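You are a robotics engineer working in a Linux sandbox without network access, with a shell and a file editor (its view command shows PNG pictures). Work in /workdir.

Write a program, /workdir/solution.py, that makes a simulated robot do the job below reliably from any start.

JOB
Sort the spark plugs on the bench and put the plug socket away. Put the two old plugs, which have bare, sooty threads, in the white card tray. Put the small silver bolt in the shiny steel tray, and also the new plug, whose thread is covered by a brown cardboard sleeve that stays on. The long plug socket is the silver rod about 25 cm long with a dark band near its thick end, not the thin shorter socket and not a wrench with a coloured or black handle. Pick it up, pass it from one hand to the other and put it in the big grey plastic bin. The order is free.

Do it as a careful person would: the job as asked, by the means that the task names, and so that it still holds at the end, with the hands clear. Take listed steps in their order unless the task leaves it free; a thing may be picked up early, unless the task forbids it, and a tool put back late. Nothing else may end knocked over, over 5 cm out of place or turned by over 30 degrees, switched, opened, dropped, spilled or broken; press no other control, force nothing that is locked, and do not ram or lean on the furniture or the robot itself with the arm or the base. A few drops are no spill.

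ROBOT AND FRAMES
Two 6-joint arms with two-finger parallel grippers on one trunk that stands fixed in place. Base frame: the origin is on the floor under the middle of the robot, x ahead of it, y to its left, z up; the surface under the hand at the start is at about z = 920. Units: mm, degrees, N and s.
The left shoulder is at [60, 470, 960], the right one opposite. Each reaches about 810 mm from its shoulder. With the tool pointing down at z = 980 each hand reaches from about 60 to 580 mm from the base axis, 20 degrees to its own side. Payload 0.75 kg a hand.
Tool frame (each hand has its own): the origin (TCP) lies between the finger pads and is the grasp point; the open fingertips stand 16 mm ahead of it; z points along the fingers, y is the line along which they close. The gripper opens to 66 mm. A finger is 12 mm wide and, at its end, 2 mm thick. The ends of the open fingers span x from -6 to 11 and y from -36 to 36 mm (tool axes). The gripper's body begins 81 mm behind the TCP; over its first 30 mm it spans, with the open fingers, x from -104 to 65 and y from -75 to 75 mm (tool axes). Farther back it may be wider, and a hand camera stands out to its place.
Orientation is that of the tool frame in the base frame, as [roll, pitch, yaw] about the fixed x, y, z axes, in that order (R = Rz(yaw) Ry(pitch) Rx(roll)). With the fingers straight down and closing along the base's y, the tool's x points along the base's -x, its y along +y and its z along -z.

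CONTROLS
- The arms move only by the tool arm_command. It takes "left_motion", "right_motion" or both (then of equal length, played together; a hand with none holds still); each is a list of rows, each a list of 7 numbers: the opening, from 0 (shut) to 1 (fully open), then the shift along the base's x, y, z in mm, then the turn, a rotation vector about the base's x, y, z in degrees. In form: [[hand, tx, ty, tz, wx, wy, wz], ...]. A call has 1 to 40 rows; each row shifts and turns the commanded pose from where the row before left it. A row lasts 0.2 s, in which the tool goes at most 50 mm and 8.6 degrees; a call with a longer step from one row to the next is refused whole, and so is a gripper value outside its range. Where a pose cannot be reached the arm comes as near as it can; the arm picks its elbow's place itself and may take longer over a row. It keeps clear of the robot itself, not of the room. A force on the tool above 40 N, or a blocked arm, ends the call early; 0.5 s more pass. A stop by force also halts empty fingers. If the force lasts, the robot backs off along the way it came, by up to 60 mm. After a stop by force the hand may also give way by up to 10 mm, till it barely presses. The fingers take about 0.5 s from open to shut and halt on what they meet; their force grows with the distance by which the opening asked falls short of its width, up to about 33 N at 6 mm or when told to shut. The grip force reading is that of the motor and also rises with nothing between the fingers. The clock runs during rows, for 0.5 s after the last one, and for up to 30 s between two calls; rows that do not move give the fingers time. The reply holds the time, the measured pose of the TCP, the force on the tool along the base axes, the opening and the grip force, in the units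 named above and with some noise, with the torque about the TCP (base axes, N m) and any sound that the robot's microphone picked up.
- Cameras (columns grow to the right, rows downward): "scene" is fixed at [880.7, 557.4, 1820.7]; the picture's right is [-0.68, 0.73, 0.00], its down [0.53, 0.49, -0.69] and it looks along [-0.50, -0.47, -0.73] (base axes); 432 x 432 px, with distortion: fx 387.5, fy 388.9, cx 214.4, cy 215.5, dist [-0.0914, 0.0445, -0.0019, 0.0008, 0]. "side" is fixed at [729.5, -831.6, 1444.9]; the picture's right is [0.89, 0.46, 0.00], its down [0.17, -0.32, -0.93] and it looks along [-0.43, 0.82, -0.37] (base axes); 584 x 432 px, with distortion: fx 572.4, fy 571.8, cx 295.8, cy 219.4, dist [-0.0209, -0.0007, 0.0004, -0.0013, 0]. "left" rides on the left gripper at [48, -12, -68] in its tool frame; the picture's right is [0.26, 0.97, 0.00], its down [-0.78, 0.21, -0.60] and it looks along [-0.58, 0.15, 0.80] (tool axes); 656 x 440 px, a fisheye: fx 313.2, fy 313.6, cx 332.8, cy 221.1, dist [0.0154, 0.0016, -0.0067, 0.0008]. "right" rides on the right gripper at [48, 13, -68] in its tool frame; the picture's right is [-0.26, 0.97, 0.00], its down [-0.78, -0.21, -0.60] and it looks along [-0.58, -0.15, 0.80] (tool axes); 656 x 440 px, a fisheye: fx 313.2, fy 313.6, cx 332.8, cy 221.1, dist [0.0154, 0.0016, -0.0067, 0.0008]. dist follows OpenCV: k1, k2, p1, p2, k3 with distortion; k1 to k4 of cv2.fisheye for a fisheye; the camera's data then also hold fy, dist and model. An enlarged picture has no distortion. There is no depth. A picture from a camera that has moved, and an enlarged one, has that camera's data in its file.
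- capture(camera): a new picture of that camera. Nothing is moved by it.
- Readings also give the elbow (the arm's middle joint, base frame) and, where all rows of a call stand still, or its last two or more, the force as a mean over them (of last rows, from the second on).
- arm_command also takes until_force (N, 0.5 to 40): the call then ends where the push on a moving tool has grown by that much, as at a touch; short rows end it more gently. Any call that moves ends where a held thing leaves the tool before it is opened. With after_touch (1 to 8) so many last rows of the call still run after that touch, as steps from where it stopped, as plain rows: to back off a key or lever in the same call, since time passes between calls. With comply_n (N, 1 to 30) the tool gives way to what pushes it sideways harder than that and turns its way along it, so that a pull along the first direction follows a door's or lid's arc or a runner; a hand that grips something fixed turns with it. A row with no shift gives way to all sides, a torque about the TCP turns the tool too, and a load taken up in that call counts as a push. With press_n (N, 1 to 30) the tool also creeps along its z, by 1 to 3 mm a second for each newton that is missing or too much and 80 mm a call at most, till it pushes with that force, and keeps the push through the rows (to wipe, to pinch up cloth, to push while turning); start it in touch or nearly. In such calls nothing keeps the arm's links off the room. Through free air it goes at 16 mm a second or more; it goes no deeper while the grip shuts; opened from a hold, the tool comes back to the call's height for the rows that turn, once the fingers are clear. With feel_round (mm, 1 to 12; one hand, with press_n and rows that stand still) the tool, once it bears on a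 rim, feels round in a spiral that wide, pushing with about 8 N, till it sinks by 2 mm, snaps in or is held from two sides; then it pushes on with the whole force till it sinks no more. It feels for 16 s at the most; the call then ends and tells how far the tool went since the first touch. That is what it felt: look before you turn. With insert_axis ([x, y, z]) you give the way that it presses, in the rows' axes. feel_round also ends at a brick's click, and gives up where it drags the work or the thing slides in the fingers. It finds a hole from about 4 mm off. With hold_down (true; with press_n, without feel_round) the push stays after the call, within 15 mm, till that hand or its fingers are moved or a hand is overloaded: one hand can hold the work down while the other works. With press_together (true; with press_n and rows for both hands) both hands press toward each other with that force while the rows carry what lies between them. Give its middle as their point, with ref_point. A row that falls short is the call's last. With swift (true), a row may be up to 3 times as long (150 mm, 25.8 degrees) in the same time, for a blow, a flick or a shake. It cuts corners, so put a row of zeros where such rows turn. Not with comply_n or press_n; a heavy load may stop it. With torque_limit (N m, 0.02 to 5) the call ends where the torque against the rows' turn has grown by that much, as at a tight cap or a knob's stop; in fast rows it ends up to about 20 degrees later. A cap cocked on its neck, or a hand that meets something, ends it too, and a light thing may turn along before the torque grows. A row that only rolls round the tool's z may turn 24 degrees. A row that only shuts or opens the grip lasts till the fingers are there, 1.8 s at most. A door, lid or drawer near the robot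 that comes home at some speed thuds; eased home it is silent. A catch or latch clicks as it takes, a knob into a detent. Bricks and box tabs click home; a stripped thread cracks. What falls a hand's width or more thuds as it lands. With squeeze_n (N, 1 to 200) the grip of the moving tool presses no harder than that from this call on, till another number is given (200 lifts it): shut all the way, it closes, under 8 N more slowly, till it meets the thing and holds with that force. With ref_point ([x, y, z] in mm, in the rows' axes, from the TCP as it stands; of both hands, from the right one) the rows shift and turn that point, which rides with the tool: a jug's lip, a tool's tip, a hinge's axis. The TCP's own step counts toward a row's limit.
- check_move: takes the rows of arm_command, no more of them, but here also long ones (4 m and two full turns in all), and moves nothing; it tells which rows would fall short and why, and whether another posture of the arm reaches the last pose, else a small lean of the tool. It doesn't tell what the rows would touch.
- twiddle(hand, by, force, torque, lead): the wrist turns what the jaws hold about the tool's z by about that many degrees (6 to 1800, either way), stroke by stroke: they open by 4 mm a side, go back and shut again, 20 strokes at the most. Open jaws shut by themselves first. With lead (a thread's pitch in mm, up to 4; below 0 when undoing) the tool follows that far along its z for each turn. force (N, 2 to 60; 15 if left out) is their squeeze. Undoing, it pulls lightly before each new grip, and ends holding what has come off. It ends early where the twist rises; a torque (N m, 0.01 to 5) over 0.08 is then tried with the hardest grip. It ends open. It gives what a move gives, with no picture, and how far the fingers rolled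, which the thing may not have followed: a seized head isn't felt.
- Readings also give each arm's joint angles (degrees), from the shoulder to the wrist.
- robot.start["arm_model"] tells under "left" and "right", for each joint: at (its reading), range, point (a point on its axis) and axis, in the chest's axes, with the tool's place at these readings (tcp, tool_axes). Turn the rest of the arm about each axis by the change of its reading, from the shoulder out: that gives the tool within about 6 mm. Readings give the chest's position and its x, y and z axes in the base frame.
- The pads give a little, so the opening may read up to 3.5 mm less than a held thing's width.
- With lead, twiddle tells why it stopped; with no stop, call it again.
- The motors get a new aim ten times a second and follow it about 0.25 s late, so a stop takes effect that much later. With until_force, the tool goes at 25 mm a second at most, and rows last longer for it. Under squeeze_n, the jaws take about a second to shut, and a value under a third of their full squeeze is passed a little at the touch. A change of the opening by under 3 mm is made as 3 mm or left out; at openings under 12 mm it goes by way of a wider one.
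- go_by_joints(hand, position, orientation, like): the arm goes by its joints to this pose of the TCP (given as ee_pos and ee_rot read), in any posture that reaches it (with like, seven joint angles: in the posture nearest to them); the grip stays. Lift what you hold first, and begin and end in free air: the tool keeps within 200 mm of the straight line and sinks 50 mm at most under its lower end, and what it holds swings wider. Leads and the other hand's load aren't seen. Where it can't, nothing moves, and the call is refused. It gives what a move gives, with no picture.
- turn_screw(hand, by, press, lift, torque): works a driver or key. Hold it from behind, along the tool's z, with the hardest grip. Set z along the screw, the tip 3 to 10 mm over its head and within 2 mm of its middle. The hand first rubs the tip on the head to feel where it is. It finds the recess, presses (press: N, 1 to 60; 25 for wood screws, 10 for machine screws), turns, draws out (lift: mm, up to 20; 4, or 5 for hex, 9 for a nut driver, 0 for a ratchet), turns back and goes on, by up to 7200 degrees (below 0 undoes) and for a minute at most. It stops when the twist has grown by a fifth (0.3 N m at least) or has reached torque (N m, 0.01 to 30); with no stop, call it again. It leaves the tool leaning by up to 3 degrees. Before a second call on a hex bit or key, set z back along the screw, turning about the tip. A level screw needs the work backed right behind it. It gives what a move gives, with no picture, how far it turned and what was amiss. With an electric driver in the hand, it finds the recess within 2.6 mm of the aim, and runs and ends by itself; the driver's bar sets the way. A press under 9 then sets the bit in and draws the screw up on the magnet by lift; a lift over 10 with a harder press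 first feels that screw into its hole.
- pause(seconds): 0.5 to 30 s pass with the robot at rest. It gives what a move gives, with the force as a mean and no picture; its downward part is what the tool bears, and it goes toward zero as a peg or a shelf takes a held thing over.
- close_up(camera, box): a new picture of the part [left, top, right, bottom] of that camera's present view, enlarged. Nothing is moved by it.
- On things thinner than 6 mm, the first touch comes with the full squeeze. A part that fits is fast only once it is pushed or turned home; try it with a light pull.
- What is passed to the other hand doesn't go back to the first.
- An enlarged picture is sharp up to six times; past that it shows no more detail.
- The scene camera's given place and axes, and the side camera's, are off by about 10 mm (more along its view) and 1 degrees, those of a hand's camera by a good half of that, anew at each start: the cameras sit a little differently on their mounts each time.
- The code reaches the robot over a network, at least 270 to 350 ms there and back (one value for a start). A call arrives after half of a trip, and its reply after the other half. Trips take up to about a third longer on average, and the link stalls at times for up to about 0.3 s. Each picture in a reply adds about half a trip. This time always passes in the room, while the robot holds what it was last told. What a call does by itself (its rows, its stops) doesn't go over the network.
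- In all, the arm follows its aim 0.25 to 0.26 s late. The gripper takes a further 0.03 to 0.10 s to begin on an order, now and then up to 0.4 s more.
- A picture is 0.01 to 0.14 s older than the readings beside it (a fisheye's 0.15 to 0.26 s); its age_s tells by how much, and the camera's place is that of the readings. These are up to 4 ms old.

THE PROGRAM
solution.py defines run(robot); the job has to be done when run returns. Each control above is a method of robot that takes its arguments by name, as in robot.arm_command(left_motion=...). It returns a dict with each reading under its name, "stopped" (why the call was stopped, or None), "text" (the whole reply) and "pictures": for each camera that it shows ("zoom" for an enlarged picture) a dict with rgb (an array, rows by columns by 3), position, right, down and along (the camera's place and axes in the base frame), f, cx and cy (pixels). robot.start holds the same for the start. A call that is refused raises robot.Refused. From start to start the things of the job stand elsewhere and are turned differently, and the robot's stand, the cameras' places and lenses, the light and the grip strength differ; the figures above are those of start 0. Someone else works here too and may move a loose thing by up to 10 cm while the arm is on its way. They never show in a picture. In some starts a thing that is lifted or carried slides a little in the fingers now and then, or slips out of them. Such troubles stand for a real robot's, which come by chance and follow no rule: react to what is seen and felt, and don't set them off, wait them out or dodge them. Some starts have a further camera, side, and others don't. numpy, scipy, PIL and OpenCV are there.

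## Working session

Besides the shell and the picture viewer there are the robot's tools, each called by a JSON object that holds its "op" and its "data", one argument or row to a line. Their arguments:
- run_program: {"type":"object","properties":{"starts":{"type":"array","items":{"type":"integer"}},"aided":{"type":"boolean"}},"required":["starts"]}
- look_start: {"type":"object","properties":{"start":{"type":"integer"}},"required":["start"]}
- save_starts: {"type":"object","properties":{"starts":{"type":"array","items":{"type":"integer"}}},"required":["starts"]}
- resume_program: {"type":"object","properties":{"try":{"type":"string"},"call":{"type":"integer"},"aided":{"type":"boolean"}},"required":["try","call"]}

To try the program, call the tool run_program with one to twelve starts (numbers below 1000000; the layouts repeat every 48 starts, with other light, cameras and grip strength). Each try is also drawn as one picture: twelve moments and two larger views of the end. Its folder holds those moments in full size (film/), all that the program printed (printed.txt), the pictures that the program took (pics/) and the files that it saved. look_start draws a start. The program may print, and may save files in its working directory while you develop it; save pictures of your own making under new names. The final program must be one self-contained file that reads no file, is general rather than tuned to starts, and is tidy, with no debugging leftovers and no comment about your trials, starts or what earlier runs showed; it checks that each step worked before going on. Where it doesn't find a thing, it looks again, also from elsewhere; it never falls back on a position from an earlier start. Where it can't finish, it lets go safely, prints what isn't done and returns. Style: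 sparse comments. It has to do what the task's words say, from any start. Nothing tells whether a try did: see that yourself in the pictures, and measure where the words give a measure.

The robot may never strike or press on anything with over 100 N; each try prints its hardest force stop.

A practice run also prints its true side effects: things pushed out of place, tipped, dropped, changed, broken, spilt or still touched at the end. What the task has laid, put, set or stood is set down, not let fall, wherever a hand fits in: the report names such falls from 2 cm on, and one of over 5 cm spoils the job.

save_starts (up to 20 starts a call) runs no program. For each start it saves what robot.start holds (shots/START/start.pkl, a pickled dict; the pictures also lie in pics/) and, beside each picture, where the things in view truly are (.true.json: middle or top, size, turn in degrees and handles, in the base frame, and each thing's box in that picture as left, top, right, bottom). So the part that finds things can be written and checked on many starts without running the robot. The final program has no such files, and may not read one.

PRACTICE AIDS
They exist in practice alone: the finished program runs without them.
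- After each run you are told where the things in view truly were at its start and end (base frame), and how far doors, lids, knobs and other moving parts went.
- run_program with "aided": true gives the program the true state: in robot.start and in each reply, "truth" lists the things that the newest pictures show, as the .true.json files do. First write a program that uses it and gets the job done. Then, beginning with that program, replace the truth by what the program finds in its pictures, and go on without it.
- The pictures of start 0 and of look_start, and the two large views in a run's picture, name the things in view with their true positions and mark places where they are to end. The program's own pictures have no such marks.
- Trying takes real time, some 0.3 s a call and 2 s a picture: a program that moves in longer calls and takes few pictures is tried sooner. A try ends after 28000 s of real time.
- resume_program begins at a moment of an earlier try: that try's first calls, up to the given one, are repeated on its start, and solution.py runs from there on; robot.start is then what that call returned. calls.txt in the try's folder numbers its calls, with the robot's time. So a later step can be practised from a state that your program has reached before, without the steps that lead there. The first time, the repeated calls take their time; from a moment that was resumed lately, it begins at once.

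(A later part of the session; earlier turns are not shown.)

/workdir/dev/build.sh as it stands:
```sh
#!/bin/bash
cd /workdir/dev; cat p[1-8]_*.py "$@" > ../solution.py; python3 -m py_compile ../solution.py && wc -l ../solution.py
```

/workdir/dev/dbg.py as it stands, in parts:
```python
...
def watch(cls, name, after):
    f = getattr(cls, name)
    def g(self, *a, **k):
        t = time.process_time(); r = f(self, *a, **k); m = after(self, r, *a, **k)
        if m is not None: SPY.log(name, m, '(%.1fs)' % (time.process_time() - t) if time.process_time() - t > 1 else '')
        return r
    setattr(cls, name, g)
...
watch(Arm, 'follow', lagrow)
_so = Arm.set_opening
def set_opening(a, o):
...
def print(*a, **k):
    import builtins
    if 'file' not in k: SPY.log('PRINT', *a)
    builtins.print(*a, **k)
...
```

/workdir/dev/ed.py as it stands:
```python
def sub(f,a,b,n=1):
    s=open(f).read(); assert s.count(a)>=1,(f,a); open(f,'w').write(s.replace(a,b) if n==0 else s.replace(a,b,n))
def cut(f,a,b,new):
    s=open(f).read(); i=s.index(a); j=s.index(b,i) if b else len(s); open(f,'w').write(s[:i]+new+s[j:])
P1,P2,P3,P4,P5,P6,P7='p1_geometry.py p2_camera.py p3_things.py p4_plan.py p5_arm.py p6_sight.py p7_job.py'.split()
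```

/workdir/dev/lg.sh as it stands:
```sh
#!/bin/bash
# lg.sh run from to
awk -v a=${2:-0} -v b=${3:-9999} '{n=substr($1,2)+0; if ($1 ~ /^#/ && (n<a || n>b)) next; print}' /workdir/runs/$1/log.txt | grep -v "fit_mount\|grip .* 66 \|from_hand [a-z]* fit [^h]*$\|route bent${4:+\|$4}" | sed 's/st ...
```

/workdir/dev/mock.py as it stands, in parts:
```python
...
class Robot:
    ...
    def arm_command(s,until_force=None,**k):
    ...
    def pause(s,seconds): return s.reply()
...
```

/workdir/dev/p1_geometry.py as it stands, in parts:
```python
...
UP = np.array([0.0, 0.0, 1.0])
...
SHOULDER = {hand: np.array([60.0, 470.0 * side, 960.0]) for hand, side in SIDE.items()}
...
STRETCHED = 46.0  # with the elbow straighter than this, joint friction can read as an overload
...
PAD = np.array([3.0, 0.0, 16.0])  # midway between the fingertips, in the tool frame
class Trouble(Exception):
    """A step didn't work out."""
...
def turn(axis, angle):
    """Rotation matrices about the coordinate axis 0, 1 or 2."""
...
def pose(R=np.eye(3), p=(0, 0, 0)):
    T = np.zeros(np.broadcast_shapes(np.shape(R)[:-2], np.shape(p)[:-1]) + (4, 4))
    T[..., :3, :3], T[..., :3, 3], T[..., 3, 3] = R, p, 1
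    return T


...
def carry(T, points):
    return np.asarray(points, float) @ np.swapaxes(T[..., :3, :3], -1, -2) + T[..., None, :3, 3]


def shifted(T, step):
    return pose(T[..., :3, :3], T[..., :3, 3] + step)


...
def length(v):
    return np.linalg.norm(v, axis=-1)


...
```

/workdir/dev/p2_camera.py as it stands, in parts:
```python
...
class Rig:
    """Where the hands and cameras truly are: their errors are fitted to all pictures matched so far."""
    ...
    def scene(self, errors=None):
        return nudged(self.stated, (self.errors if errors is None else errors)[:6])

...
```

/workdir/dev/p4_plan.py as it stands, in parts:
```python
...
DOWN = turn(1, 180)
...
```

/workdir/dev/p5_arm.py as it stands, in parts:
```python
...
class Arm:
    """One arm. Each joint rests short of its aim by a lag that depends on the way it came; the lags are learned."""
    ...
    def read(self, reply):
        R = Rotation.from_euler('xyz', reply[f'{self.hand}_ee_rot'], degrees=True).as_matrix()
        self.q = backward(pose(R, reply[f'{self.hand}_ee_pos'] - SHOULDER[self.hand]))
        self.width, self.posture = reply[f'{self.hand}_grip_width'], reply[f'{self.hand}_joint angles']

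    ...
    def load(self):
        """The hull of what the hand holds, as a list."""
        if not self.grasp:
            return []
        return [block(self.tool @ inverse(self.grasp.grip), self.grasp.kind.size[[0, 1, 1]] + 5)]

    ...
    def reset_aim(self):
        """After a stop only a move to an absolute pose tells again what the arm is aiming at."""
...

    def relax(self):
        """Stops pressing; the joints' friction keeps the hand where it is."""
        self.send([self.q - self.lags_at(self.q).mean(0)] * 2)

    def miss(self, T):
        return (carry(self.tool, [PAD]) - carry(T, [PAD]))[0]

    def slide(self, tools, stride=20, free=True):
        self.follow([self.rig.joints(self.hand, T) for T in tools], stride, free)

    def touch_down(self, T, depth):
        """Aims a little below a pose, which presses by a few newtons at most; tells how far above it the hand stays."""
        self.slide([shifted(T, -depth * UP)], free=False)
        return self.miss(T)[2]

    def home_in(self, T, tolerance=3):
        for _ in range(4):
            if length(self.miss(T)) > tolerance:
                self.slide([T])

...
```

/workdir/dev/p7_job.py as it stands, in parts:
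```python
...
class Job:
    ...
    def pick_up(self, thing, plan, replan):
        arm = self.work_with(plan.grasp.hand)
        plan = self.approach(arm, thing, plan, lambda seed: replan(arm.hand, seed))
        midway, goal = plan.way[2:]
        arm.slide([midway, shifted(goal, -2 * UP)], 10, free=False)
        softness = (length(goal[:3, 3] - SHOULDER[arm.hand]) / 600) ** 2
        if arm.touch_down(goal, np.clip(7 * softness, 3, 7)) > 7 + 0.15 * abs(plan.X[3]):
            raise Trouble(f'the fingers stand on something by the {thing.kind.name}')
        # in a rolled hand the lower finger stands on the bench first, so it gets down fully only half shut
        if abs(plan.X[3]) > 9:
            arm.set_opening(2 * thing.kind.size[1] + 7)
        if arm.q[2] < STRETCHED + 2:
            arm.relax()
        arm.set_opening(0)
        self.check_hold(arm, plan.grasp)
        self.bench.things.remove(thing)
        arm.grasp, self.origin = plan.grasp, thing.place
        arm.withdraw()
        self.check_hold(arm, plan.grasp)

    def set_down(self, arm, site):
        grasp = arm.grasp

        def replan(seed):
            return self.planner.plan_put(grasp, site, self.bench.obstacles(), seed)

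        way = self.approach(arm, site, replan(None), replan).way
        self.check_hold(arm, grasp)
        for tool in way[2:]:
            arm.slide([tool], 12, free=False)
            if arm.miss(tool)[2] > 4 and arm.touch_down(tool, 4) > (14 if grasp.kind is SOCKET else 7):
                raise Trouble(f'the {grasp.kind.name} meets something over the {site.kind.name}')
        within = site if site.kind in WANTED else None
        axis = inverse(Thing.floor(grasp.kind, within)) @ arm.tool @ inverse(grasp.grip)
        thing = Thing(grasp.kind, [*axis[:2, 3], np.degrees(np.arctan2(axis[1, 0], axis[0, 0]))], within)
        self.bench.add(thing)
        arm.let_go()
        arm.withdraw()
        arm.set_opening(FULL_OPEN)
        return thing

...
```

View /workdir/runs/020_start2/film.png

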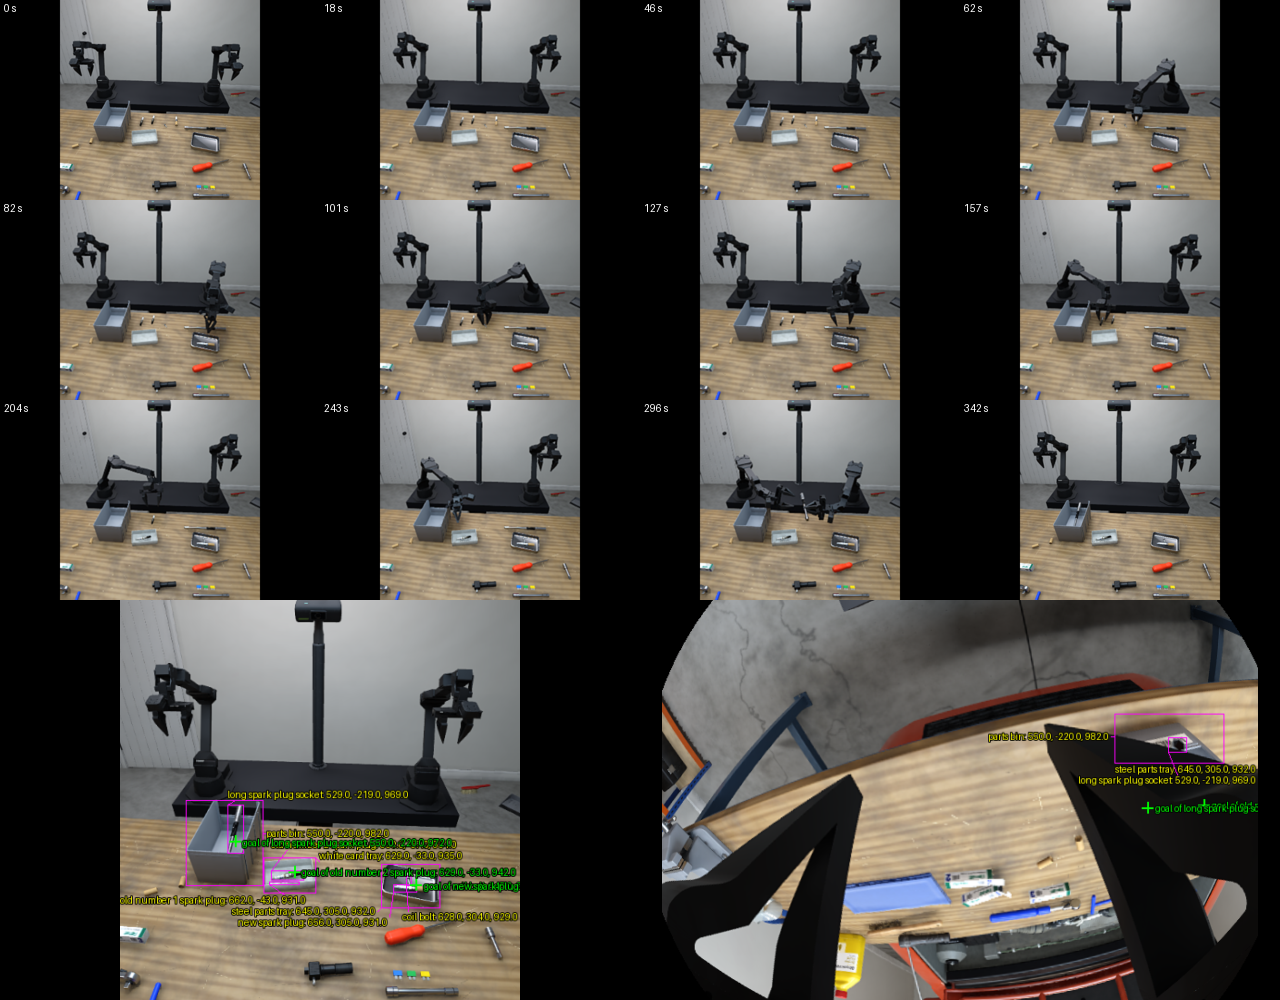

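```bash
cd /workdir/dev; cat > exp_close.py <<'E'

def run(robot):
    np.set_printoptions(suppress=True, linewidth=200, precision=1)
    rig = Rig(robot.start['pictures']['scene'])
    out = open('exp.txt', 'w')
    def P(*a): print(*a, file=out, flush=True)
    arm = Arm(robot, 'right', rig)
    for roll, pitch in ((0, 0), (14, -30)):
        def at(z):
            R = turn(0, roll) @ turn(1, pitch) @ DOWN
            return pose(R, np.array([430, -470, z]) - R @ PAD)
        arm.opening = 34
        arm.slide([at(980)]); arm.slide([at(945)]); arm.slide([at(930)], 10, False); arm.slide([at(915)], 10, False)
        floor = carry(arm.tool, [PAD])[0, 2]; P('floor', floor)
        for depth in (4, 9):
            for mode in ('quick', 'steps3', 'steps4', 'squeeze', 'squeeze6'):
                res = []
                for k in range(3):
                    try:
                        arm.slide([at(floor + 25)], free=False); arm.reset_aim(); arm.opening = 34; arm.slide([at(floor + 22)], free=False)
                        arm.slide([at(floor + 10), at(floor - depth)], 10, False)
                    except Stopped:
                        res.append('early'); continue
                    z0 = carry(arm.tool, [PAD])[0]; t0 = robot.pause(seconds=0.5)['time']
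                    ops = {'steps3': [31, 28, 25, 22, 19, 16, 13, 0], 'steps4': [30, 26, 22, 18, 14, 0]}.get(mode, [0, 0])
                    kw = {'squeeze': dict(squeeze_n=32), 'squeeze6': dict(squeeze_n=6)}.get(mode, dict(squeeze_n=200))
                    r = robot.arm_command(right_motion=[[o / 66, 0, 0, 0, 0, 0, 0] for o in ops], **kw); arm.read(r)
                    if r['stopped']: arm.aim, arm.aim_known = arm.q, False
                    res.append('%s w%.0f d%s F%.0f %.1fs' % ('STOP' + r['stopped'][14:17] if r['stopped'] else 'ok', arm.width, carry(arm.tool, [PAD])[0] - z0, length(r['right_ft_force']), r['time'] - t0))
                    arm.opening = arm.width
                P(roll, depth, mode, ' | '.join(res))
        arm.slide([at(floor + 45)], free=False); arm.reset_aim()
E
./build.sh exp_close.py
```

```text
1824 ../solution.py
```

{"op": "run_program", "data": {
  "starts": [1],
  "aided": true
}}

```text
start 1: the program ran to its end; ended at 528 s after 319 calls; force stops 11, the hardest at 40 N; side effects: none; picture: runs/021_start1/film.png
truly, at the start (base frame, mm): old number 1 spark plug middle [365.0, 101.0, 927.0], turned -90.0 degrees; white card tray middle [504.0, 68.0, 935.0], turned 92.0 degrees; old number 2 spark plug middle [385.0, 31.0, 927.0], turned -90.0 degrees; coil bolt middle [415.0, 184.0, 925.0], turned -90.0 degrees; steel parts tray middle [545.0, 344.0, 932.0], turned 71.0 degrees; new spark plug middle [365.0, 252.0, 927.0], turned -87.0 degrees; long spark plug socket middle [429.0, 425.0, 929.0], turned 0.0 degrees; parts bin middle [389.0, -165.0, 982.0], turned -157.0 degrees; cardboard plug sleeve middle [397.0, 251.0, 929.0], turned -87.0 degrees; number 2 plug box middle [610.0, -470.0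, 932.0], turned 80.0 degrees; end flap middle [621.0, -408.0, 947.0], turned to 100.0 degrees (shut 0.0, open 170.0); cardboard plug sleeve middle [614.0, -304.0, 927.0], turned -150.0 degrees; end flap middle [669.0, -403.0, 953.0], turned to 130.0 degrees (shut 0.0, open 170.0); cardboard plug sleeve middle [573.0, -230.0, 927.0], turned -80.0 degrees
truly, at the end (base frame, mm): old number 1 spark plug middle [365.0, 101.0, 927.0], turned -90.0 degrees; white card tray middle [504.0, 68.0, 935.0], turned 92.0 degrees; old number 2 spark plug middle [385.0, 31.0, 927.0], turned -90.0 degrees; coil bolt middle [415.0, 184.0, 925.0], turned -90.0 degrees; steel parts tray middle [545.0, 344.0, 932.0], turned 71.0 degrees; new spark plug middle [365.0, 252.0, 927.0], turned -87.0 degrees; long spark plug socket middle [429.0, 425.0, 929.0], turned 0.0 degrees; parts bin middle [389.0, -165.0, 982.0], turned -157.0 degrees; number 2 plug box middle [610.0, -470.0, 932.0], turned 80.0 degrees; end flap middle [621.0, -408.0, 947.0], turned to 100.0 degrees (shut 0.0, open 170.0); end flap middle [669.0, -403.0, 953.0], turned to 130.0 degrees (shut 0.0, open 170.0); cardboard plug sleeve middle [614.0, -304.0, 927.0], turned -150.0 degrees; number 1 plug box middle [690.0, -460.0, 932.0], turned 110.0 degrees; cardboard plug sleeve middle [573.0, -230.0, 927.0], turned -80.0 degrees; blue rag middle [645.0, -685.0, 926.0], its own corners [[573.0, -827.0, 923.0], [578.0, -826.0, 929.0], [580.0, -545.0, 929.0], [576.0, -546.0, 923.0]], 53% lying open; cardboard plug sleeve middle [397.0, 251.0, 929.0], turned -87.0 degrees
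truly, parts that move: end flap turns from 0 (shut) to 170 (open) degrees: 100 at the start, 100 to 100 on the way, 100 at the end; end flap turns from 0 (shut) to 170 (open) degrees: 130 at the start, 130 to 130 on the way, 130 at the end
```

```bash
cd /workdir; cat runs/021_start1/exp.txt | sed 's/  */ /g'; cd dev; ./build.sh dbg.py
```

```text
floor 920.174429624478
0 4 quick ok w0 d[-0.1 -8.6 -0. ] F15 1.5s | ok w0 d[-0. -7.8 0.2] F17 1.5s | ok w0 d[-0. -8.6 -0.1] F18 1.4s
0 4 steps3 ok w0 d[ 0.2 -8. -0.1] F19 2.5s | ok w0 d[ 0.2 -8.3 -0.3] F17 2.5s | ok w0 d[ 0.1 -8.1 0.1] F15 2.5s
0 4 steps4 ok w0 d[ 0.1 -8. 0.1] F17 2.1s | ok w0 d[-0.3 -9.1 -0.3] F15 2.1s | ok w0 d[ 0.1 -7. -0.3] F12 2.2s
0 4 squeeze ok w0 d[ 0.3 -8.2 -0.2] F17 1.6s | ok w0 d[ 0.2 -8.2 -0. ] F16 1.6s | ok w0 d[ 0.2 -7.7 -0.1] F17 1.4s
0 4 squeeze6 ok w13 d[ 0.4 -9.8 0.1] F18 6.1s | ok w12 d[ 0.1 -10.2 -0.2] F19 6.1s | ok w14 d[ 0.1 -9.8 -0.2] F16 6.1s
0 9 quick ok w0 d[ 0.3 -9.2 -0.3] F25 1.4s | ok w0 d[ 0.1 -8.7 -0.2] F22 1.5s | ok w0 d[ 0.4 -9.4 -0. ] F24 1.4s
0 9 steps3 ok w0 d[ 0.1 -8.3 -0.1] F18 2.6s | ok w0 d[ 0.4 -9.9 -0.1] F20 2.7s | ok w0 d[ 0.1 -9.5 -0.2] F19 2.6s
0 9 steps4 ok w0 d[ 0.1 -7.5 -0.1] F19 2.1s | ok w0 d[ 0.3 -9.9 -0. ] F23 2.1s | STOP 6 w2 d[ 0.5 -7.6 0.2] F4 2.0s
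0 9 squeeze STOP 1 w4 d[ 0.1 -6.2 0.2] F2 1.2s | STOP 1 w0 d[ 0.2 -6.1 0.6] F2 1.2s | ok w0 d[ 0.1 -8.2 -0. ] F24 1.4s
0 9 squeeze6 ok w11 d[ -0.1 -10.3 -0.3] F28 6.0s | ok w20 d[ 0. -6.9 -0. ] F25 6.1s | ok w18 d[-0.1 -7.5 -0. ] F24 6.1s
floor 927.423079697458
14 4 quick ok w0 d[ 0.2 -1.3 -4.6] F10 1.4s | ok w0 d[ 0.2 -2.1 -4.6] F12 1.5s | ok w0 d[-0.1 -0.4 -4.5] F12 1.6s
14 4 steps3 ok w0 d[ 0.2 -3.7 -4.3] F12 2.5s | ok w0 d[ 1.2 -3.3 -4.6] F14 2.5s | ok w0 d[ 0.2 -3. -4.1] F7 2.5s
14 4 steps4 ok w0 d[ 0.8 -2. -4.1] F10 2.2s | ok w0 d[-0. -1.1 -4.3] F11 2.1s | ok w0 d[-0.1 -3.9 -4.2] F13 2.3s
14 4 squeeze ok w0 d[-0.6 -1.8 -4.3] F10 1.5s | ok w0 d[ 0.7 -2.4 -4.3] F15 1.4s | ok w0 d[-0.7 -0.9 -4.5] F8 1.4s
14 4 squeeze6 ok w0 d[ 0.2 -1.7 -4.2] F5 3.1s | ok w0 d[ 0.3 -4.4 -4.5] F7 3.1s | ok w0 d[ 1. -3.4 -4.1] F11 2.9s
14 9 quick ok w0 d[ 0.1 -3.4 -4.3] F16 1.4s | STOP 1 w21 d[ 0.7 3.5 -0.7] F8 1.1s | STOP 1 w20 d[ 1. 1.9 -0.7] F3 1.1s
14 9 steps3 ok w0 d[ 1.6 -5.3 -4.2] F18 2.5s | early | STOP 8 w0 d[ 0.8 -5. -3.7] F5 2.5s
14 9 steps4 STOP 6 w0 d[ 0.9 -3.4 -3.6] F4 2.1s | ok w0 d[ 1. -6.2 -4.1] F20 2.1s | ok w0 d[ 1.4 -4.7 -4.2] F17 2.1s
14 9 squeeze ok w0 d[ 0.8 -4.6 -4.4] F18 1.4s | STOP 1 w12 d[ 0.8 1. -2.1] F4 1.3s | STOP 1 w21 d[ 0.8 2.7 -0.8] F2 1.1s
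14 9 squeeze6 ok w0 d[ 0.9 -6.1 -4.4] F19 3.1s | ok w0 d[ 1.6 -6.2 -4.1] F19 2.8s | STOP 1 w27 d[ 0.9 -1.9 0.3] F6 1.2s
1886 ../solution.py
```

```bash
cd /workdir/dev; cat > /tmp/e.py <<'E'
exec(open('ed.py').read())
cut(P5,"    def touch_down(self","    def home_in",'''    def touch_down(self, T):
        """Goes on down till the hand rests lightly on something; tells how far above a pose that is."""
        press = np.clip(5 * (length(T[:3, 3] - SHOULDER[self.hand]) / 600) ** 2, 2.5, 5)
        depth, height = 0, self.miss(T)[2]
        for _ in range(3):
            depth, before = np.clip(press - height, depth + 1.5, 8), height
            self.slide([shifted(T, -depth * UP)], free=False)
            height = self.miss(T)[2]
            if height > before - 1:
                break
        return height

''')
cut(P7,"        arm.slide([midway, shifted(goal, -2 * UP)]","            raise Trouble(f'the fingers stand","""        arm.slide([midway, goal], 10, free=False)
        if arm.touch_down(goal) > 7 + 0.15 * abs(plan.X[3]):
""")
sub(P7,"arm.touch_down(tool, 4) >","arm.touch_down(tool) >")
sub(P7,"""        if arm.q[2] < STRETCHED + 2:
            arm.relax()
""","")
cut(P5,"    def relax(self","    def miss(self","")
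sub('dbg.py',"_so = Arm.set_opening","watch(Arm, 'touch_down', lambda s, r, T: '%.1f' % r)\n_so = Arm.set_opening")
E
python3 /tmp/e.py; ./build.sh dbg.py
```

```text
1887 ../solution.py
```

{"op": "run_program", "data": {
  "starts": [5,9,21,25,30,37],
  "aided": true
}}

```text
start 5: the program ran to its end; ended at 319 s after 166 calls; force stops 0; side effects: none; picture: runs/022_start5/film.png
truly, at the start (base frame, mm): old number 1 spark plug middle [315.0, 151.0, 927.0], turned -90.0 degrees; white card tray middle [479.0, 105.0, 935.0], turned -112.0 degrees; old number 2 spark plug middle [335.0, 81.0, 927.0], turned -90.0 degrees; coil bolt middle [365.0, 234.0, 925.0], turned -90.0 degrees; steel parts tray middle [500.0, 386.0, 932.0], turned -103.0 degrees; new spark plug middle [315.0, 302.0, 927.0], turned -87.0 degrees; long spark plug socket middle [379.0, 475.0, 929.0], turned 0.0 degrees; parts bin middle [346.0, -138.0, 982.0], turned 56.0 degrees; cardboard plug sleeve middle [347.0, 301.0, 929.0], turned -87.0 degrees; number 2 plug box middle [560.0, -420.0, 932.0], turned 80.0 degrees; end flap middle [571.0, -358.0, 947.0], turned to 100.0 degrees (shut 0.0, open 170.0); end flap middle [619.0, -353.0, 953.0], turned to 130.0 degrees (shut 0.0, open 170.0); blue rag middle [595.0, -635.0, 926.0], its own corners [[523.0, -777.0, 923.0], [528.0, -776.0, 929.0], [530.0, -495.0, 929.0], [526.0, -496.0, 923.0]], 53% lying open; cardboard plug sleeve middle [564.0, -254.0, 927.0], turned -150.0 degrees; number 1 plug box middle [640.0, -410.0, 932.0], turned 110.0 degrees; cardboard plug sleeve middle [523.0, -180.0, 927.0], turned -80.0 degrees
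truly, at the end (base frame, mm): old number 1 spark plug middle [472.0, 114.0, 931.0], turned 164.0 degrees; white card tray middle [475.0, 107.0, 935.0], turned -112.0 degrees; old number 2 spark plug middle [495.0, 105.0, 931.0], turned 160.0 degrees; coil bolt middle [484.0, 385.0, 929.0], turned -174.0 degrees; steel parts tray middle [498.0, 384.0, 932.0], turned -102.0 degrees; new spark plug middle [513.0, 379.0, 931.0], turned -8.0 degrees; long spark plug socket middle [351.0, -151.0, 967.0], turned 145.0 degrees; parts bin middle [346.0, -138.0, 982.0], turned 56.0 degrees; cardboard plug sleeve middle [520.0, 410.0, 933.0], turned -8.0 degrees; number 2 plug box middle [560.0, -420.0, 932.0], turned 80.0 degrees; end flap middle [571.0, -358.0, 947.0], turned to 100.0 degrees (shut 0.0, open 170.0)
truly, parts that move: end flap turns from 0 (shut) to 170 (open) degrees: 100 at the start, 100 to 100 on the way, 100 at the end; end flap turns from 0 (shut) to 170 (open) degrees: 130 at the start, 130 to 130 on the way, 130 at the end; end flap turns from 0 (shut) to 170 (open) degrees: 100 at the start, 100 to 100 on the way, 100 at the end; end flap turns from 0 (shut) to 170 (open) degrees: 0 at the start, 0 to 0 on the way, 0 at the end
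Done: the plugs and the bolt are in their trays, and the plug socket is in the bin.

start 9: the program ran to its end; ended at 313 s after 162 calls; force stops 0; side effects: none; picture: runs/022_start9/film.png
truly, at the start (base frame, mm): old number 1 spark plug middle [365.0, 151.0, 927.0], turned -90.0 degrees; white card tray middle [544.0, 169.0, 935.0], turned 145.0 degrees; old number 2 spark plug middle [385.0, 81.0, 927.0], turned -90.0 degrees; coil bolt middle [415.0, 234.0, 925.0], turned -90.0 degrees; steel parts tray middle [540.0, 370.0, 932.0], turned -90.0 degrees; new spark plug middle [365.0, 302.0, 927.0], turned -87.0 degrees; long spark plug socket middle [429.0, 475.0, 929.0], turned 0.0 degrees; parts bin middle [405.0, -138.0, 982.0], turned 70.0 degrees; cardboard plug sleeve middle [397.0, 301.0, 929.0], turned -87.0 degrees; number 2 plug box middle [610.0, -420.0, 932.0], turned 80.0 degrees; end flap middle [621.0, -358.0, 947.0], turned to 100.0 degrees (shut 0.0, open 170.0); end flap middle [669.0, -353.0, 953.0], turned to 130.0 degrees (shut 0.0, open 170.0); cardboard plug sleeve middle [614.0, -254.0, 927.0], turned -150.0 degrees; blue rag middle [645.0, -635.0, 926.0], its own corners [[573.0, -777.0, 923.0], [578.0, -776.0, 929.0], [580.0, -495.0, 929.0], [576.0, -496.0, 923.0]], 53% lying open
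truly, at the end (base frame, mm): old number 1 spark plug middle [539.0, 155.0, 931.0], turned -118.0 degrees; white card tray middle [545.0, 171.0, 935.0], turned 145.0 degrees; old number 2 spark plug middle [556.0, 188.0, 931.0], turned -116.0 degrees; coil bolt middle [558.0, 370.0, 929.0], turned 39.0 degrees; steel parts tray middle [546.0, 372.0, 932.0], turned -90.0 degrees; new spark plug middle [530.0, 370.0, 931.0], turned 5.0 degrees; long spark plug socket middle [414.0, -145.0, 968.0], turned 96.0 degrees; parts bin middle [405.0, -138.0, 982.0], turned 70.0 degrees; cardboard plug sleeve middle [530.0, 401.0, 933.0], turned 5.0 degrees; number 2 plug box middle [610.0, -420.0, 932.0], turned 80.0 degrees
truly, parts that move: end flap turns from 0 (shut) to 170 (open) degrees: 100 at the start, 100 to 100 on the way, 100 at the end; end flap turns from 0 (shut) to 170 (open) degrees: 130 at the start, 130 to 130 on the way, 130 at the end; torque wrench reverse lever turns from -25 (shut) to 25 (open) degrees: -25 at the start, -25 to -25 on the way, -25 at the end; blue ratchet reverse lever turns from -25 (shut) to 25 (open) degrees: 25 at the start, 25 to 25 on the way, 25 at the end
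Done: the plugs and the bolt are in their trays, and the plug socket is in the bin.

start 21: the program ran to its end; ended at 303 s after 159 calls; force stops 0; side effects: none; picture: runs/022_start21/film.png
truly, at the start (base frame, mm): old number 1 spark plug middle [365.0, 51.0, 927.0], turned -90.0 degrees; white card tray middle [533.0, 61.0, 935.0], turned 33.0 degrees; old number 2 spark plug middle [385.0, -19.0, 927.0], turned -90.0 degrees; coil bolt middle [415.0, 134.0, 925.0], turned -90.0 degrees; steel parts tray middle [548.0, 371.0, 932.0], turned -73.0 degrees; new spark plug middle [365.0, 202.0, 927.0], turned -87.0 degrees; long spark plug socket middle [429.0, 375.0, 929.0], turned 0.0 degrees; parts bin middle [400.0, -234.0, 982.0], turned -87.0 degrees; cardboard plug sleeve middle [397.0, 201.0, 929.0], turned -87.0 degrees; end flap middle [621.0, -458.0, 947.0], turned to 100.0 degrees (shut 0.0, open 170.0); number 2 plug box middle [610.0, -520.0, 932.0], turned 80.0 degrees; cardboard plug sleeve middle [573.0, -280.0, 927.0], turned -80.0 degrees; cardboard plug sleeve middle [614.0, -354.0, 927.0], turned -150.0 degrees; end flap middle [669.0, -453.0, 953.0], turned to 130.0 degrees (shut 0.0, open 170.0)
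truly, at the end (base frame, mm): old number 1 spark plug middle [545.0, 47.0, 931.0], turned -47.0 degrees; white card tray middle [533.0, 61.0, 935.0], turned 33.0 degrees; old number 2 spark plug middle [523.0, 54.0, 931.0], turned -47.0 degrees; coil bolt middle [566.0, 374.0, 929.0], turned -95.0 degrees; steel parts tray middle [548.0, 371.0, 932.0], turned -73.0 degrees; new spark plug middle [534.0, 363.0, 931.0], turned 23.0 degrees; long spark plug socket middle [383.0, -236.0, 969.0], turned -52.0 degrees; parts bin middle [400.0, -234.0, 982.0], turned -87.0 degrees; cardboard plug sleeve middle [524.0, 393.0, 933.0], turned 23.0 degrees; end flap middle [621.0, -458.0, 947.0], turned to 100.0 degrees (shut 0.0, open 170.0); number 2 plug box middle [610.0, -520.0, 932.0], turned 80.0 degrees
truly, parts that move: end flap turns from 0 (shut) to 170 (open) degrees: 100 at the start, 100 to 100 on the way, 100 at the end; end flap turns from 0 (shut) to 170 (open) degrees: 130 at the start, 130 to 130 on the way, 130 at the end; end flap turns from 0 (shut) to 170 (open) degrees: 100 at the start, 100 to 100 on the way, 100 at the end; end flap turns from 0 (shut) to 170 (open) degrees: 0 at the start, 0 to 0 on the way, 0 at the end
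Done: the plugs and the bolt are in their trays, and the plug socket is in the bin.

start 25: the program ran to its end; ended at 365 s after 169 calls; force stops 0; side effects: none; picture: runs/022_start25/film.png
truly, at the start (base frame, mm): old number 1 spark plug middle [365.0, 101.0, 927.0], turned -90.0 degrees; white card tray middle [554.0, 91.0, 935.0], turned -72.0 degrees; old number 2 spark plug middle [385.0, 31.0, 927.0], turned -90.0 degrees; coil bolt middle [415.0, 184.0, 925.0], turned -90.0 degrees; steel parts tray middle [529.0, 268.0, 932.0], turned -81.0 degrees; new spark plug middle [365.0, 252.0, 927.0], turned -87.0 degrees; long spark plug socket middle [429.0, 425.0, 929.0], turned 0.0 degrees; parts bin middle [407.0, -132.0, 982.0], turned 107.0 degrees; cardboard plug sleeve middle [397.0, 251.0, 929.0], turned -87.0 degrees; number 2 plug box middle [610.0, -470.0, 932.0], turned 80.0 degrees; end flap middle [621.0, -408.0, 947.0], turned to 100.0 degrees (shut 0.0, open 170.0); cardboard plug sleeve middle [614.0, -304.0, 927.0], turned -150.0 degrees; end flap middle [669.0, -403.0, 953.0], turned to 130.0 degrees (shut 0.0, open 170.0); cardboard plug sleeve middle [573.0, -230.0, 927.0], turned -80.0 degrees
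truly, at the end (base frame, mm): old number 1 spark plug middle [563.0, 98.0, 931.0], turned -158.0 degrees; white card tray middle [549.0, 91.0, 935.0], turned -73.0 degrees; old number 2 spark plug middle [538.0, 84.0, 931.0], turned -168.0 degrees; coil bolt middle [536.0, 269.0, 929.0], turned -91.0 degrees; steel parts tray middle [528.0, 268.0, 932.0], turned -81.0 degrees; new spark plug middle [510.0, 266.0, 931.0], turned -167.0 degrees; long spark plug socket middle [419.0, -116.0, 968.0], turned -168.0 degrees; parts bin middle [407.0, -132.0, 982.0], turned 107.0 degrees; cardboard plug sleeve middle [514.0, 235.0, 933.0], turned -167.0 degrees; number 2 plug box middle [610.0, -470.0, 932.0], turned 80.0 degrees
truly, parts that move: end flap turns from 0 (shut) to 170 (open) degrees: 100 at the start, 100 to 100 on the way, 100 at the end; end flap turns from 0 (shut) to 170 (open) degrees: 130 at the start, 130 to 130 on the way, 130 at the end
Done: the plugs and the bolt are in their trays, and the plug socket is in the bin.

start 30: the program ran to its end; ended at 404 s after 201 calls; force stops 0; side effects: none; picture: runs/022_start30/film.png
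truly, at the start (base frame, mm): old number 1 spark plug middle [365.0, -299.0, 927.0], turned -90.0 degrees; white card tray middle [526.0, -282.0, 935.0], turned 58.0 degrees; old number 2 spark plug middle [385.0, -369.0, 927.0], turned -90.0 degrees; coil bolt middle [415.0, -216.0, 925.0], turned -90.0 degrees; steel parts tray middle [553.0, -15.0, 932.0], turned -82.0 degrees; new spark plug middle [365.0, -148.0, 927.0], turned -87.0 degrees; long spark plug socket middle [429.0, 25.0, 929.0], turned 0.0 degrees; parts bin middle [385.0, -598.0, 982.0], turned 19.0 degrees; cardboard plug sleeve middle [397.0, -149.0, 929.0], turned -87.0 degrees; funnel middle [660.0, 350.0, 982.0], turned -50.0 degrees
truly, at the end (base frame, mm): old number 1 spark plug middle [536.0, -291.0, 931.0], turned -26.0 degrees; white card tray middle [523.0, -281.0, 935.0], turned 58.0 degrees; old number 2 spark plug middle [514.0, -279.0, 931.0], turned -32.0 degrees; coil bolt middle [567.0, -25.0, 929.0], turned -81.0 degrees; steel parts tray middle [551.0, -18.0, 932.0], turned -83.0 degrees; new spark plug middle [537.0, -33.0, 931.0], turned 14.0 degrees; long spark plug socket middle [391.0, -610.0, 968.0], turned 110.0 degrees; parts bin middle [385.0, -598.0, 982.0], turned 19.0 degrees
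truly, parts that move: end flap turns from 0 (shut) to 170 (open) degrees: 100 at the start, 100 to 100 on the way, 100 at the end; end flap turns from 0 (shut) to 170 (open) degrees: 130 at the start, 130 to 130 on the way, 130 at the end; end flap turns from 0 (shut) to 170 (open) degrees: 0 at the start, 0 to 0 on the way, 0 at the end; blue ratchet square drive turns from 0 (shut) to 360 (open) degrees: 0 at the start, 0 to 0 on the way, 0 at the end
Setback: the bolt meets something over the steel tray.
Done: the plugs and the bolt are in their trays, and the plug socket is in the bin.

start 37: the program ran to its end; ended at 349 s after 167 calls; force stops 0; side effects: none; picture: runs/022_start37/film.png
truly, at the start (base frame, mm): old number 1 spark plug middle [415.0, 51.0, 927.0], turned -90.0 degrees; white card tray middle [606.0, 21.0, 935.0], turned 48.0 degrees; old number 2 spark plug middle [435.0, -19.0, 927.0], turned -90.0 degrees; coil bolt middle [465.0, 134.0, 925.0], turned -90.0 degrees; steel parts tray middle [588.0, 306.0, 932.0], turned -88.0 degrees; new spark plug middle [415.0, 202.0, 927.0], turned -87.0 degrees; long spark plug socket middle [479.0, 375.0, 929.0], turned 0.0 degrees; parts bin middle [423.0, -207.0, 982.0], turned 92.0 degrees; cardboard plug sleeve middle [447.0, 201.0, 929.0], turned -87.0 degrees; end flap middle [671.0, -458.0, 947.0], turned to 100.0 degrees (shut 0.0, open 170.0); number 2 plug box middle [660.0, -520.0, 932.0], turned 80.0 degrees; cardboard plug sleeve middle [623.0, -280.0, 927.0], turned -80.0 degrees; cardboard plug sleeve middle [664.0, -354.0, 927.0], turned -150.0 degrees
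truly, at the end (base frame, mm): old number 1 spark plug middle [585.0, 25.0, 931.0], turned -49.0 degrees; white card tray middle [601.0, 24.0, 935.0], turned 46.0 degrees; old number 2 spark plug middle [607.0, 13.0, 931.0], turned -42.0 degrees; coil bolt middle [607.0, 311.0, 929.0], turned -120.0 degrees; steel parts tray middle [584.0, 307.0, 932.0], turned -88.0 degrees; new spark plug middle [570.0, 304.0, 931.0], turned -174.0 degrees; long spark plug socket middle [437.0, -207.0, 967.0], turned 89.0 degrees; parts bin middle [423.0, -207.0, 982.0], turned 92.0 degrees
truly, parts that move: end flap turns from 0 (shut) to 170 (open) degrees: 100 at the start, 100 to 100 on the way, 100 at the end; end flap turns from 0 (shut) to 170 (open) degrees: 100 at the start, 100 to 100 on the way, 100 at the end; end flap turns from 0 (shut) to 170 (open) degrees: 130 at the start, 130 to 130 on the way, 130 at the end; blue ratchet reverse lever turns from -25 (shut) to 25 (open) degrees: 25 at the start, 25 to 25 on the way, 25 at the end
Done: the plugs and the bolt are in their trays, and the plug socket is in the bin.
```

```bash
cd /workdir; dev/lg.sh 022_start30 0 400 'search\|face_bin' | grep -B9 -A1 'Setback' | cut -c1-150; grep -h touch_down runs/022_*/log.txt | awk '{printf "%s ", $4}'; echo; python3 - <<'E'
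import cv2,numpy as np
ims=[cv2.imread(f'/workdir/runs/{r}/film.png')[600:] for r in ('022_start30','022_start21')]
cv2.imwrite('/tmp/v.png',np.vstack(ims))
E
grep -o '"goal[^}]*' -r shots/0/*.true.json | head -3; python3 -c "
import json,glob
for f in glob.glob('/workdir/shots/0/**/*scene.true.json',recursive=True):
    d=json.load(open(f)); d=d if isinstance(d,list) else d.get('things',d)
    for t in d:
        if 'socket' in t['name'] or 'bin' in t['name']: print(t)
"
```

```text
#71 132s from_hand right fit 0.89 0.8mm 0.2deg held err[-13 -5 3] slope 109/63 
#72 132s locate steel tray[562 -15 -83] err[10 1] 0.70 shown 0.52 moved 0 
#72 132s route heights [44 47 44 50 55 52 58 54 51 57 63 68 74 104] 
#74 141s from_hand right fit 0.87 0.2mm 0.1deg held err[-11 -3 4] slope 48/123 
#75 141s locate steel tray[560 -13 -83] err[8 3] 0.89 shown 0.87 moved 2 
#75 141s route heights [104 74 69 63 57 52 55 58 53 47 50 45 48 45] 
#77 151s approach right steel tray cost 2.9 [21 19 -100 -27 20 3] miss [-1 -0.1 -1.8]
#77 151s check_hold right w 10.5 held err[-13 -5 3] slope 110/63 
#80 155s touch_down 7.7 
#80 155s PRINT Setback: the bolt meets something over the steel tray.
#94 160s locate steel tray[561 -13 -82] err[9 3] 0.72 shown 0.50 moved 0 
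-1.8 -1.8 -1.1 1.0 -0.6 -0.2 0.2 1.4 1.7 -0.3 1.7 -7.0 -5.9 0.3 7.7 -3.7 -0.1 0.2 1.6 -2.4 -1.8 2.9 0.8 -1.0 0.2 0.2 -1.0 0.7 0.2 -1.4 -1.0 -0.3 0.1 -0.8 
{'name': 'long spark plug socket', 'centre': [429.0, 425.0, 929.0], 'size': [20.0, 19.0, 250.0], 'yaw': 0.0, 'tilt': 90, 'foot_top_z': [916.0, 943.0], 'box': [252, 308, 339, 382]}
{'name': 'parts bin', 'centre': [429.0, -225.0, 982.0], 'size': [150.0, 235.0, 125.0], 'yaw': 174.0, 'tilt': 0, 'foot_top_z': [920.0, 1045.0], 'handles': [[440.0, -111.0, 985.0]], 'box': [84, 156, 167, 243]}grep: shots/0/*.true.json: No such file or directory
```

View /tmp/v.png

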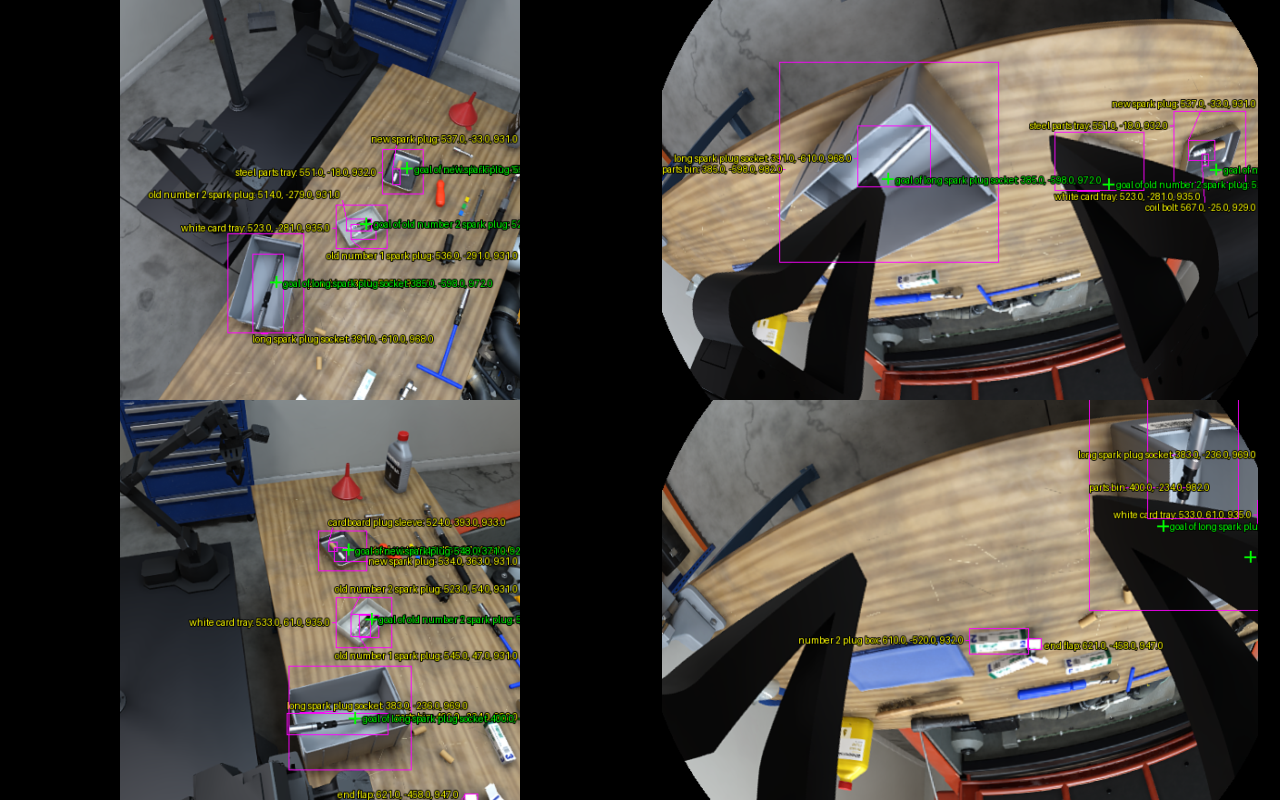

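```bash
cd /workdir; grep -B3 -A4 'touch_down -[5-7]' runs/022_*/log.txt | cut -d/ -f2- | sed 's/log.txt.//' | grep -v 'locate\|route' | cut -c1-170; grep -h 'from_hand' runs/022_start25/log.txt | cut -c1-90 | head -30
```

```text
022_start30/#43 83s approach right steel tray cost 4.9 [ 10. -15. 179. -28.   4.   8.] miss [-0.9  0.8 -0.4] (1.6s)
022_start30/#43 83s check_hold right w 13.5 held err[-9. -3. -0.] slope 94/86 
022_start30/#46 87s touch_down -7.0 
022_start30/#50 92s touch_down -5.9 
022_start30/#50 92s grip right 24 pad [549.8 -24.2 932.1]
022_start30/#51 94s   truth moved new spark plug [539.0, -29.0, 935.0] [538.0, -30.0, 931.0] 12.0 tilt 92 hands [245.2, 469.7, 1191.8] [537.8, -35.3, 939.1]
022_start30/#53 97s grip right 66 pad [ 531.7  -51.  1012.6]
022_start30/#55 99s from_hand right fit 0.87 1.0mm 0.1deg  
#17 12s from_hand left fit 0.71 37.3mm 1.8deg  
#19 16s from_hand left fit 0.79 4.2mm 0.7deg  
#23 23s from_hand right fit 0.84 8.1mm 2.7deg  
#25 26s from_hand right fit 0.83 5.8mm 1.1deg  
#29 46s from_hand right fit 0.81 4.0mm 0.7deg  
#32 58s from_hand left fit 0.78 0.8mm 0.9deg  
#36 63s from_hand left fit 0.78 1.0mm 0.3deg  
#44 83s from_hand left fit 0.77 3.1mm 0.4deg held err[-2.  3.  0.] slope 90/92 
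#53 96s from_hand left fit 0.77 0.9mm 0.2deg  
#56 106s from_hand left fit 0.72 1.0mm 0.1deg  
#59 110s from_hand left fit 0.63 0.6mm 0.1deg  
#66 124s from_hand left fit 0.91 1.8mm 0.4deg held err[-4.  5.  3.] slope 99/71 
#75 138s from_hand left fit 0.87 0.7mm 0.2deg  
#78 153s from_hand left fit 0.68 1.6mm 0.4deg  
#81 159s from_hand left fit 0.56 2.3mm 0.9deg  
#91 182s from_hand left fit 0.89 0.2mm 0.1deg held err[-2.  4.  1.] slope 85/96 
#101 199s from_hand left fit 0.84 0.5mm 0.1deg  
#104 215s from_hand left fit 0.68 2.6mm 0.7deg  
#107 219s from_hand left fit 0.00 2.6mm 0.5deg  
#116 241s from_hand left fit 0.88 0.5mm 0.1deg held err[-1.  4. -1.] slope 81/102 
#127 258s from_hand left fit 0.80 0.7mm 0.3deg  
#130 267s from_hand left fit 0.77 0.4mm 0.1deg  
#133 270s from_hand left fit 0.72 0.8mm 0.1deg  
#146 307s from_hand right fit 0.64 4.9mm 0.7deg  
#157 340s from_hand right fit 0.73 1.0mm 0.2deg held err[-0.  5. -2.] slope 90/92 
#167 358s from_hand right fit 0.87 0.9mm 0.1deg  
```

```bash
cd /workdir; for r in runs/02[02]_*; do echo $r $(grep -c 'look_at' $r/log.txt) looks; grep 'locate' $r/log.txt | grep -v ' in moved' | awk '{for(i=1;i<=NF;i++) if($i=="shown"){ if($(i+1)<0.6 || $(i-1)<0.66 && $4!~/bin/) print}}' | sed 's/\. / /g; s/  */ /g' | cut -c1-100; done | head -70
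```

```text
runs/020_start2 2 looks
runs/020_start22 2 looks
#131 260s locate bin[ 512 -252 86.] err[5 6.] 0.68 shown 0.56 moved 0 
runs/020_start26 1 looks
runs/020_start39 1 looks
#41 67s locate steel tray[639 291 -90.] err[-6 2.] 0.67 shown 0.52 moved 3 
#68 128s locate steel tray[637 291 -89.] err[-7 2.] 0.75 shown 0.58 moved 1 
#71 134s locate plug socket[523 325 89.] err[-6 -0.] 0.61 shown 0.60 moved 2 (1.5s)
runs/022_start21 1 looks
runs/022_start25 1 looks
runs/022_start30 1 looks
#72 132s locate steel tray[562 -15 -83.] err[10 1.] 0.70 shown 0.52 moved 0 
#94 160s locate steel tray[561 -13 -82.] err[9 3.] 0.72 shown 0.50 moved 0 
#97 172s locate steel tray[561 -13 -83.] err[9 3.] 0.73 shown 0.55 moved 1 
runs/022_start37 1 looks
runs/022_start5 2 looks
#152 287s locate bin[ 344 -139 -34.] err[-2 -1.] 0.39 shown 0.43 moved 0 
#165 313s locate bin[ 345 -139 -35.] err[-1 -1.] 0.44 shown 0.52 moved 1 
runs/022_start9 3 looks
#30 52s locate bolt[423 236 35.] err[8 2.] 0.62 shown 0.84 moved 4 
#35 62s locate bolt[417 231 22.] err[ 2 -3.] 0.57 shown 0.63 moved 2 
#148 282s locate bin[ 404 -139 -19.] err[-1 -1.] 0.39 shown 0.39 moved 1 
#161 307s locate bin[ 403 -137 -21.] err[-2 1.] 0.46 shown 0.55 moved 2 
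```

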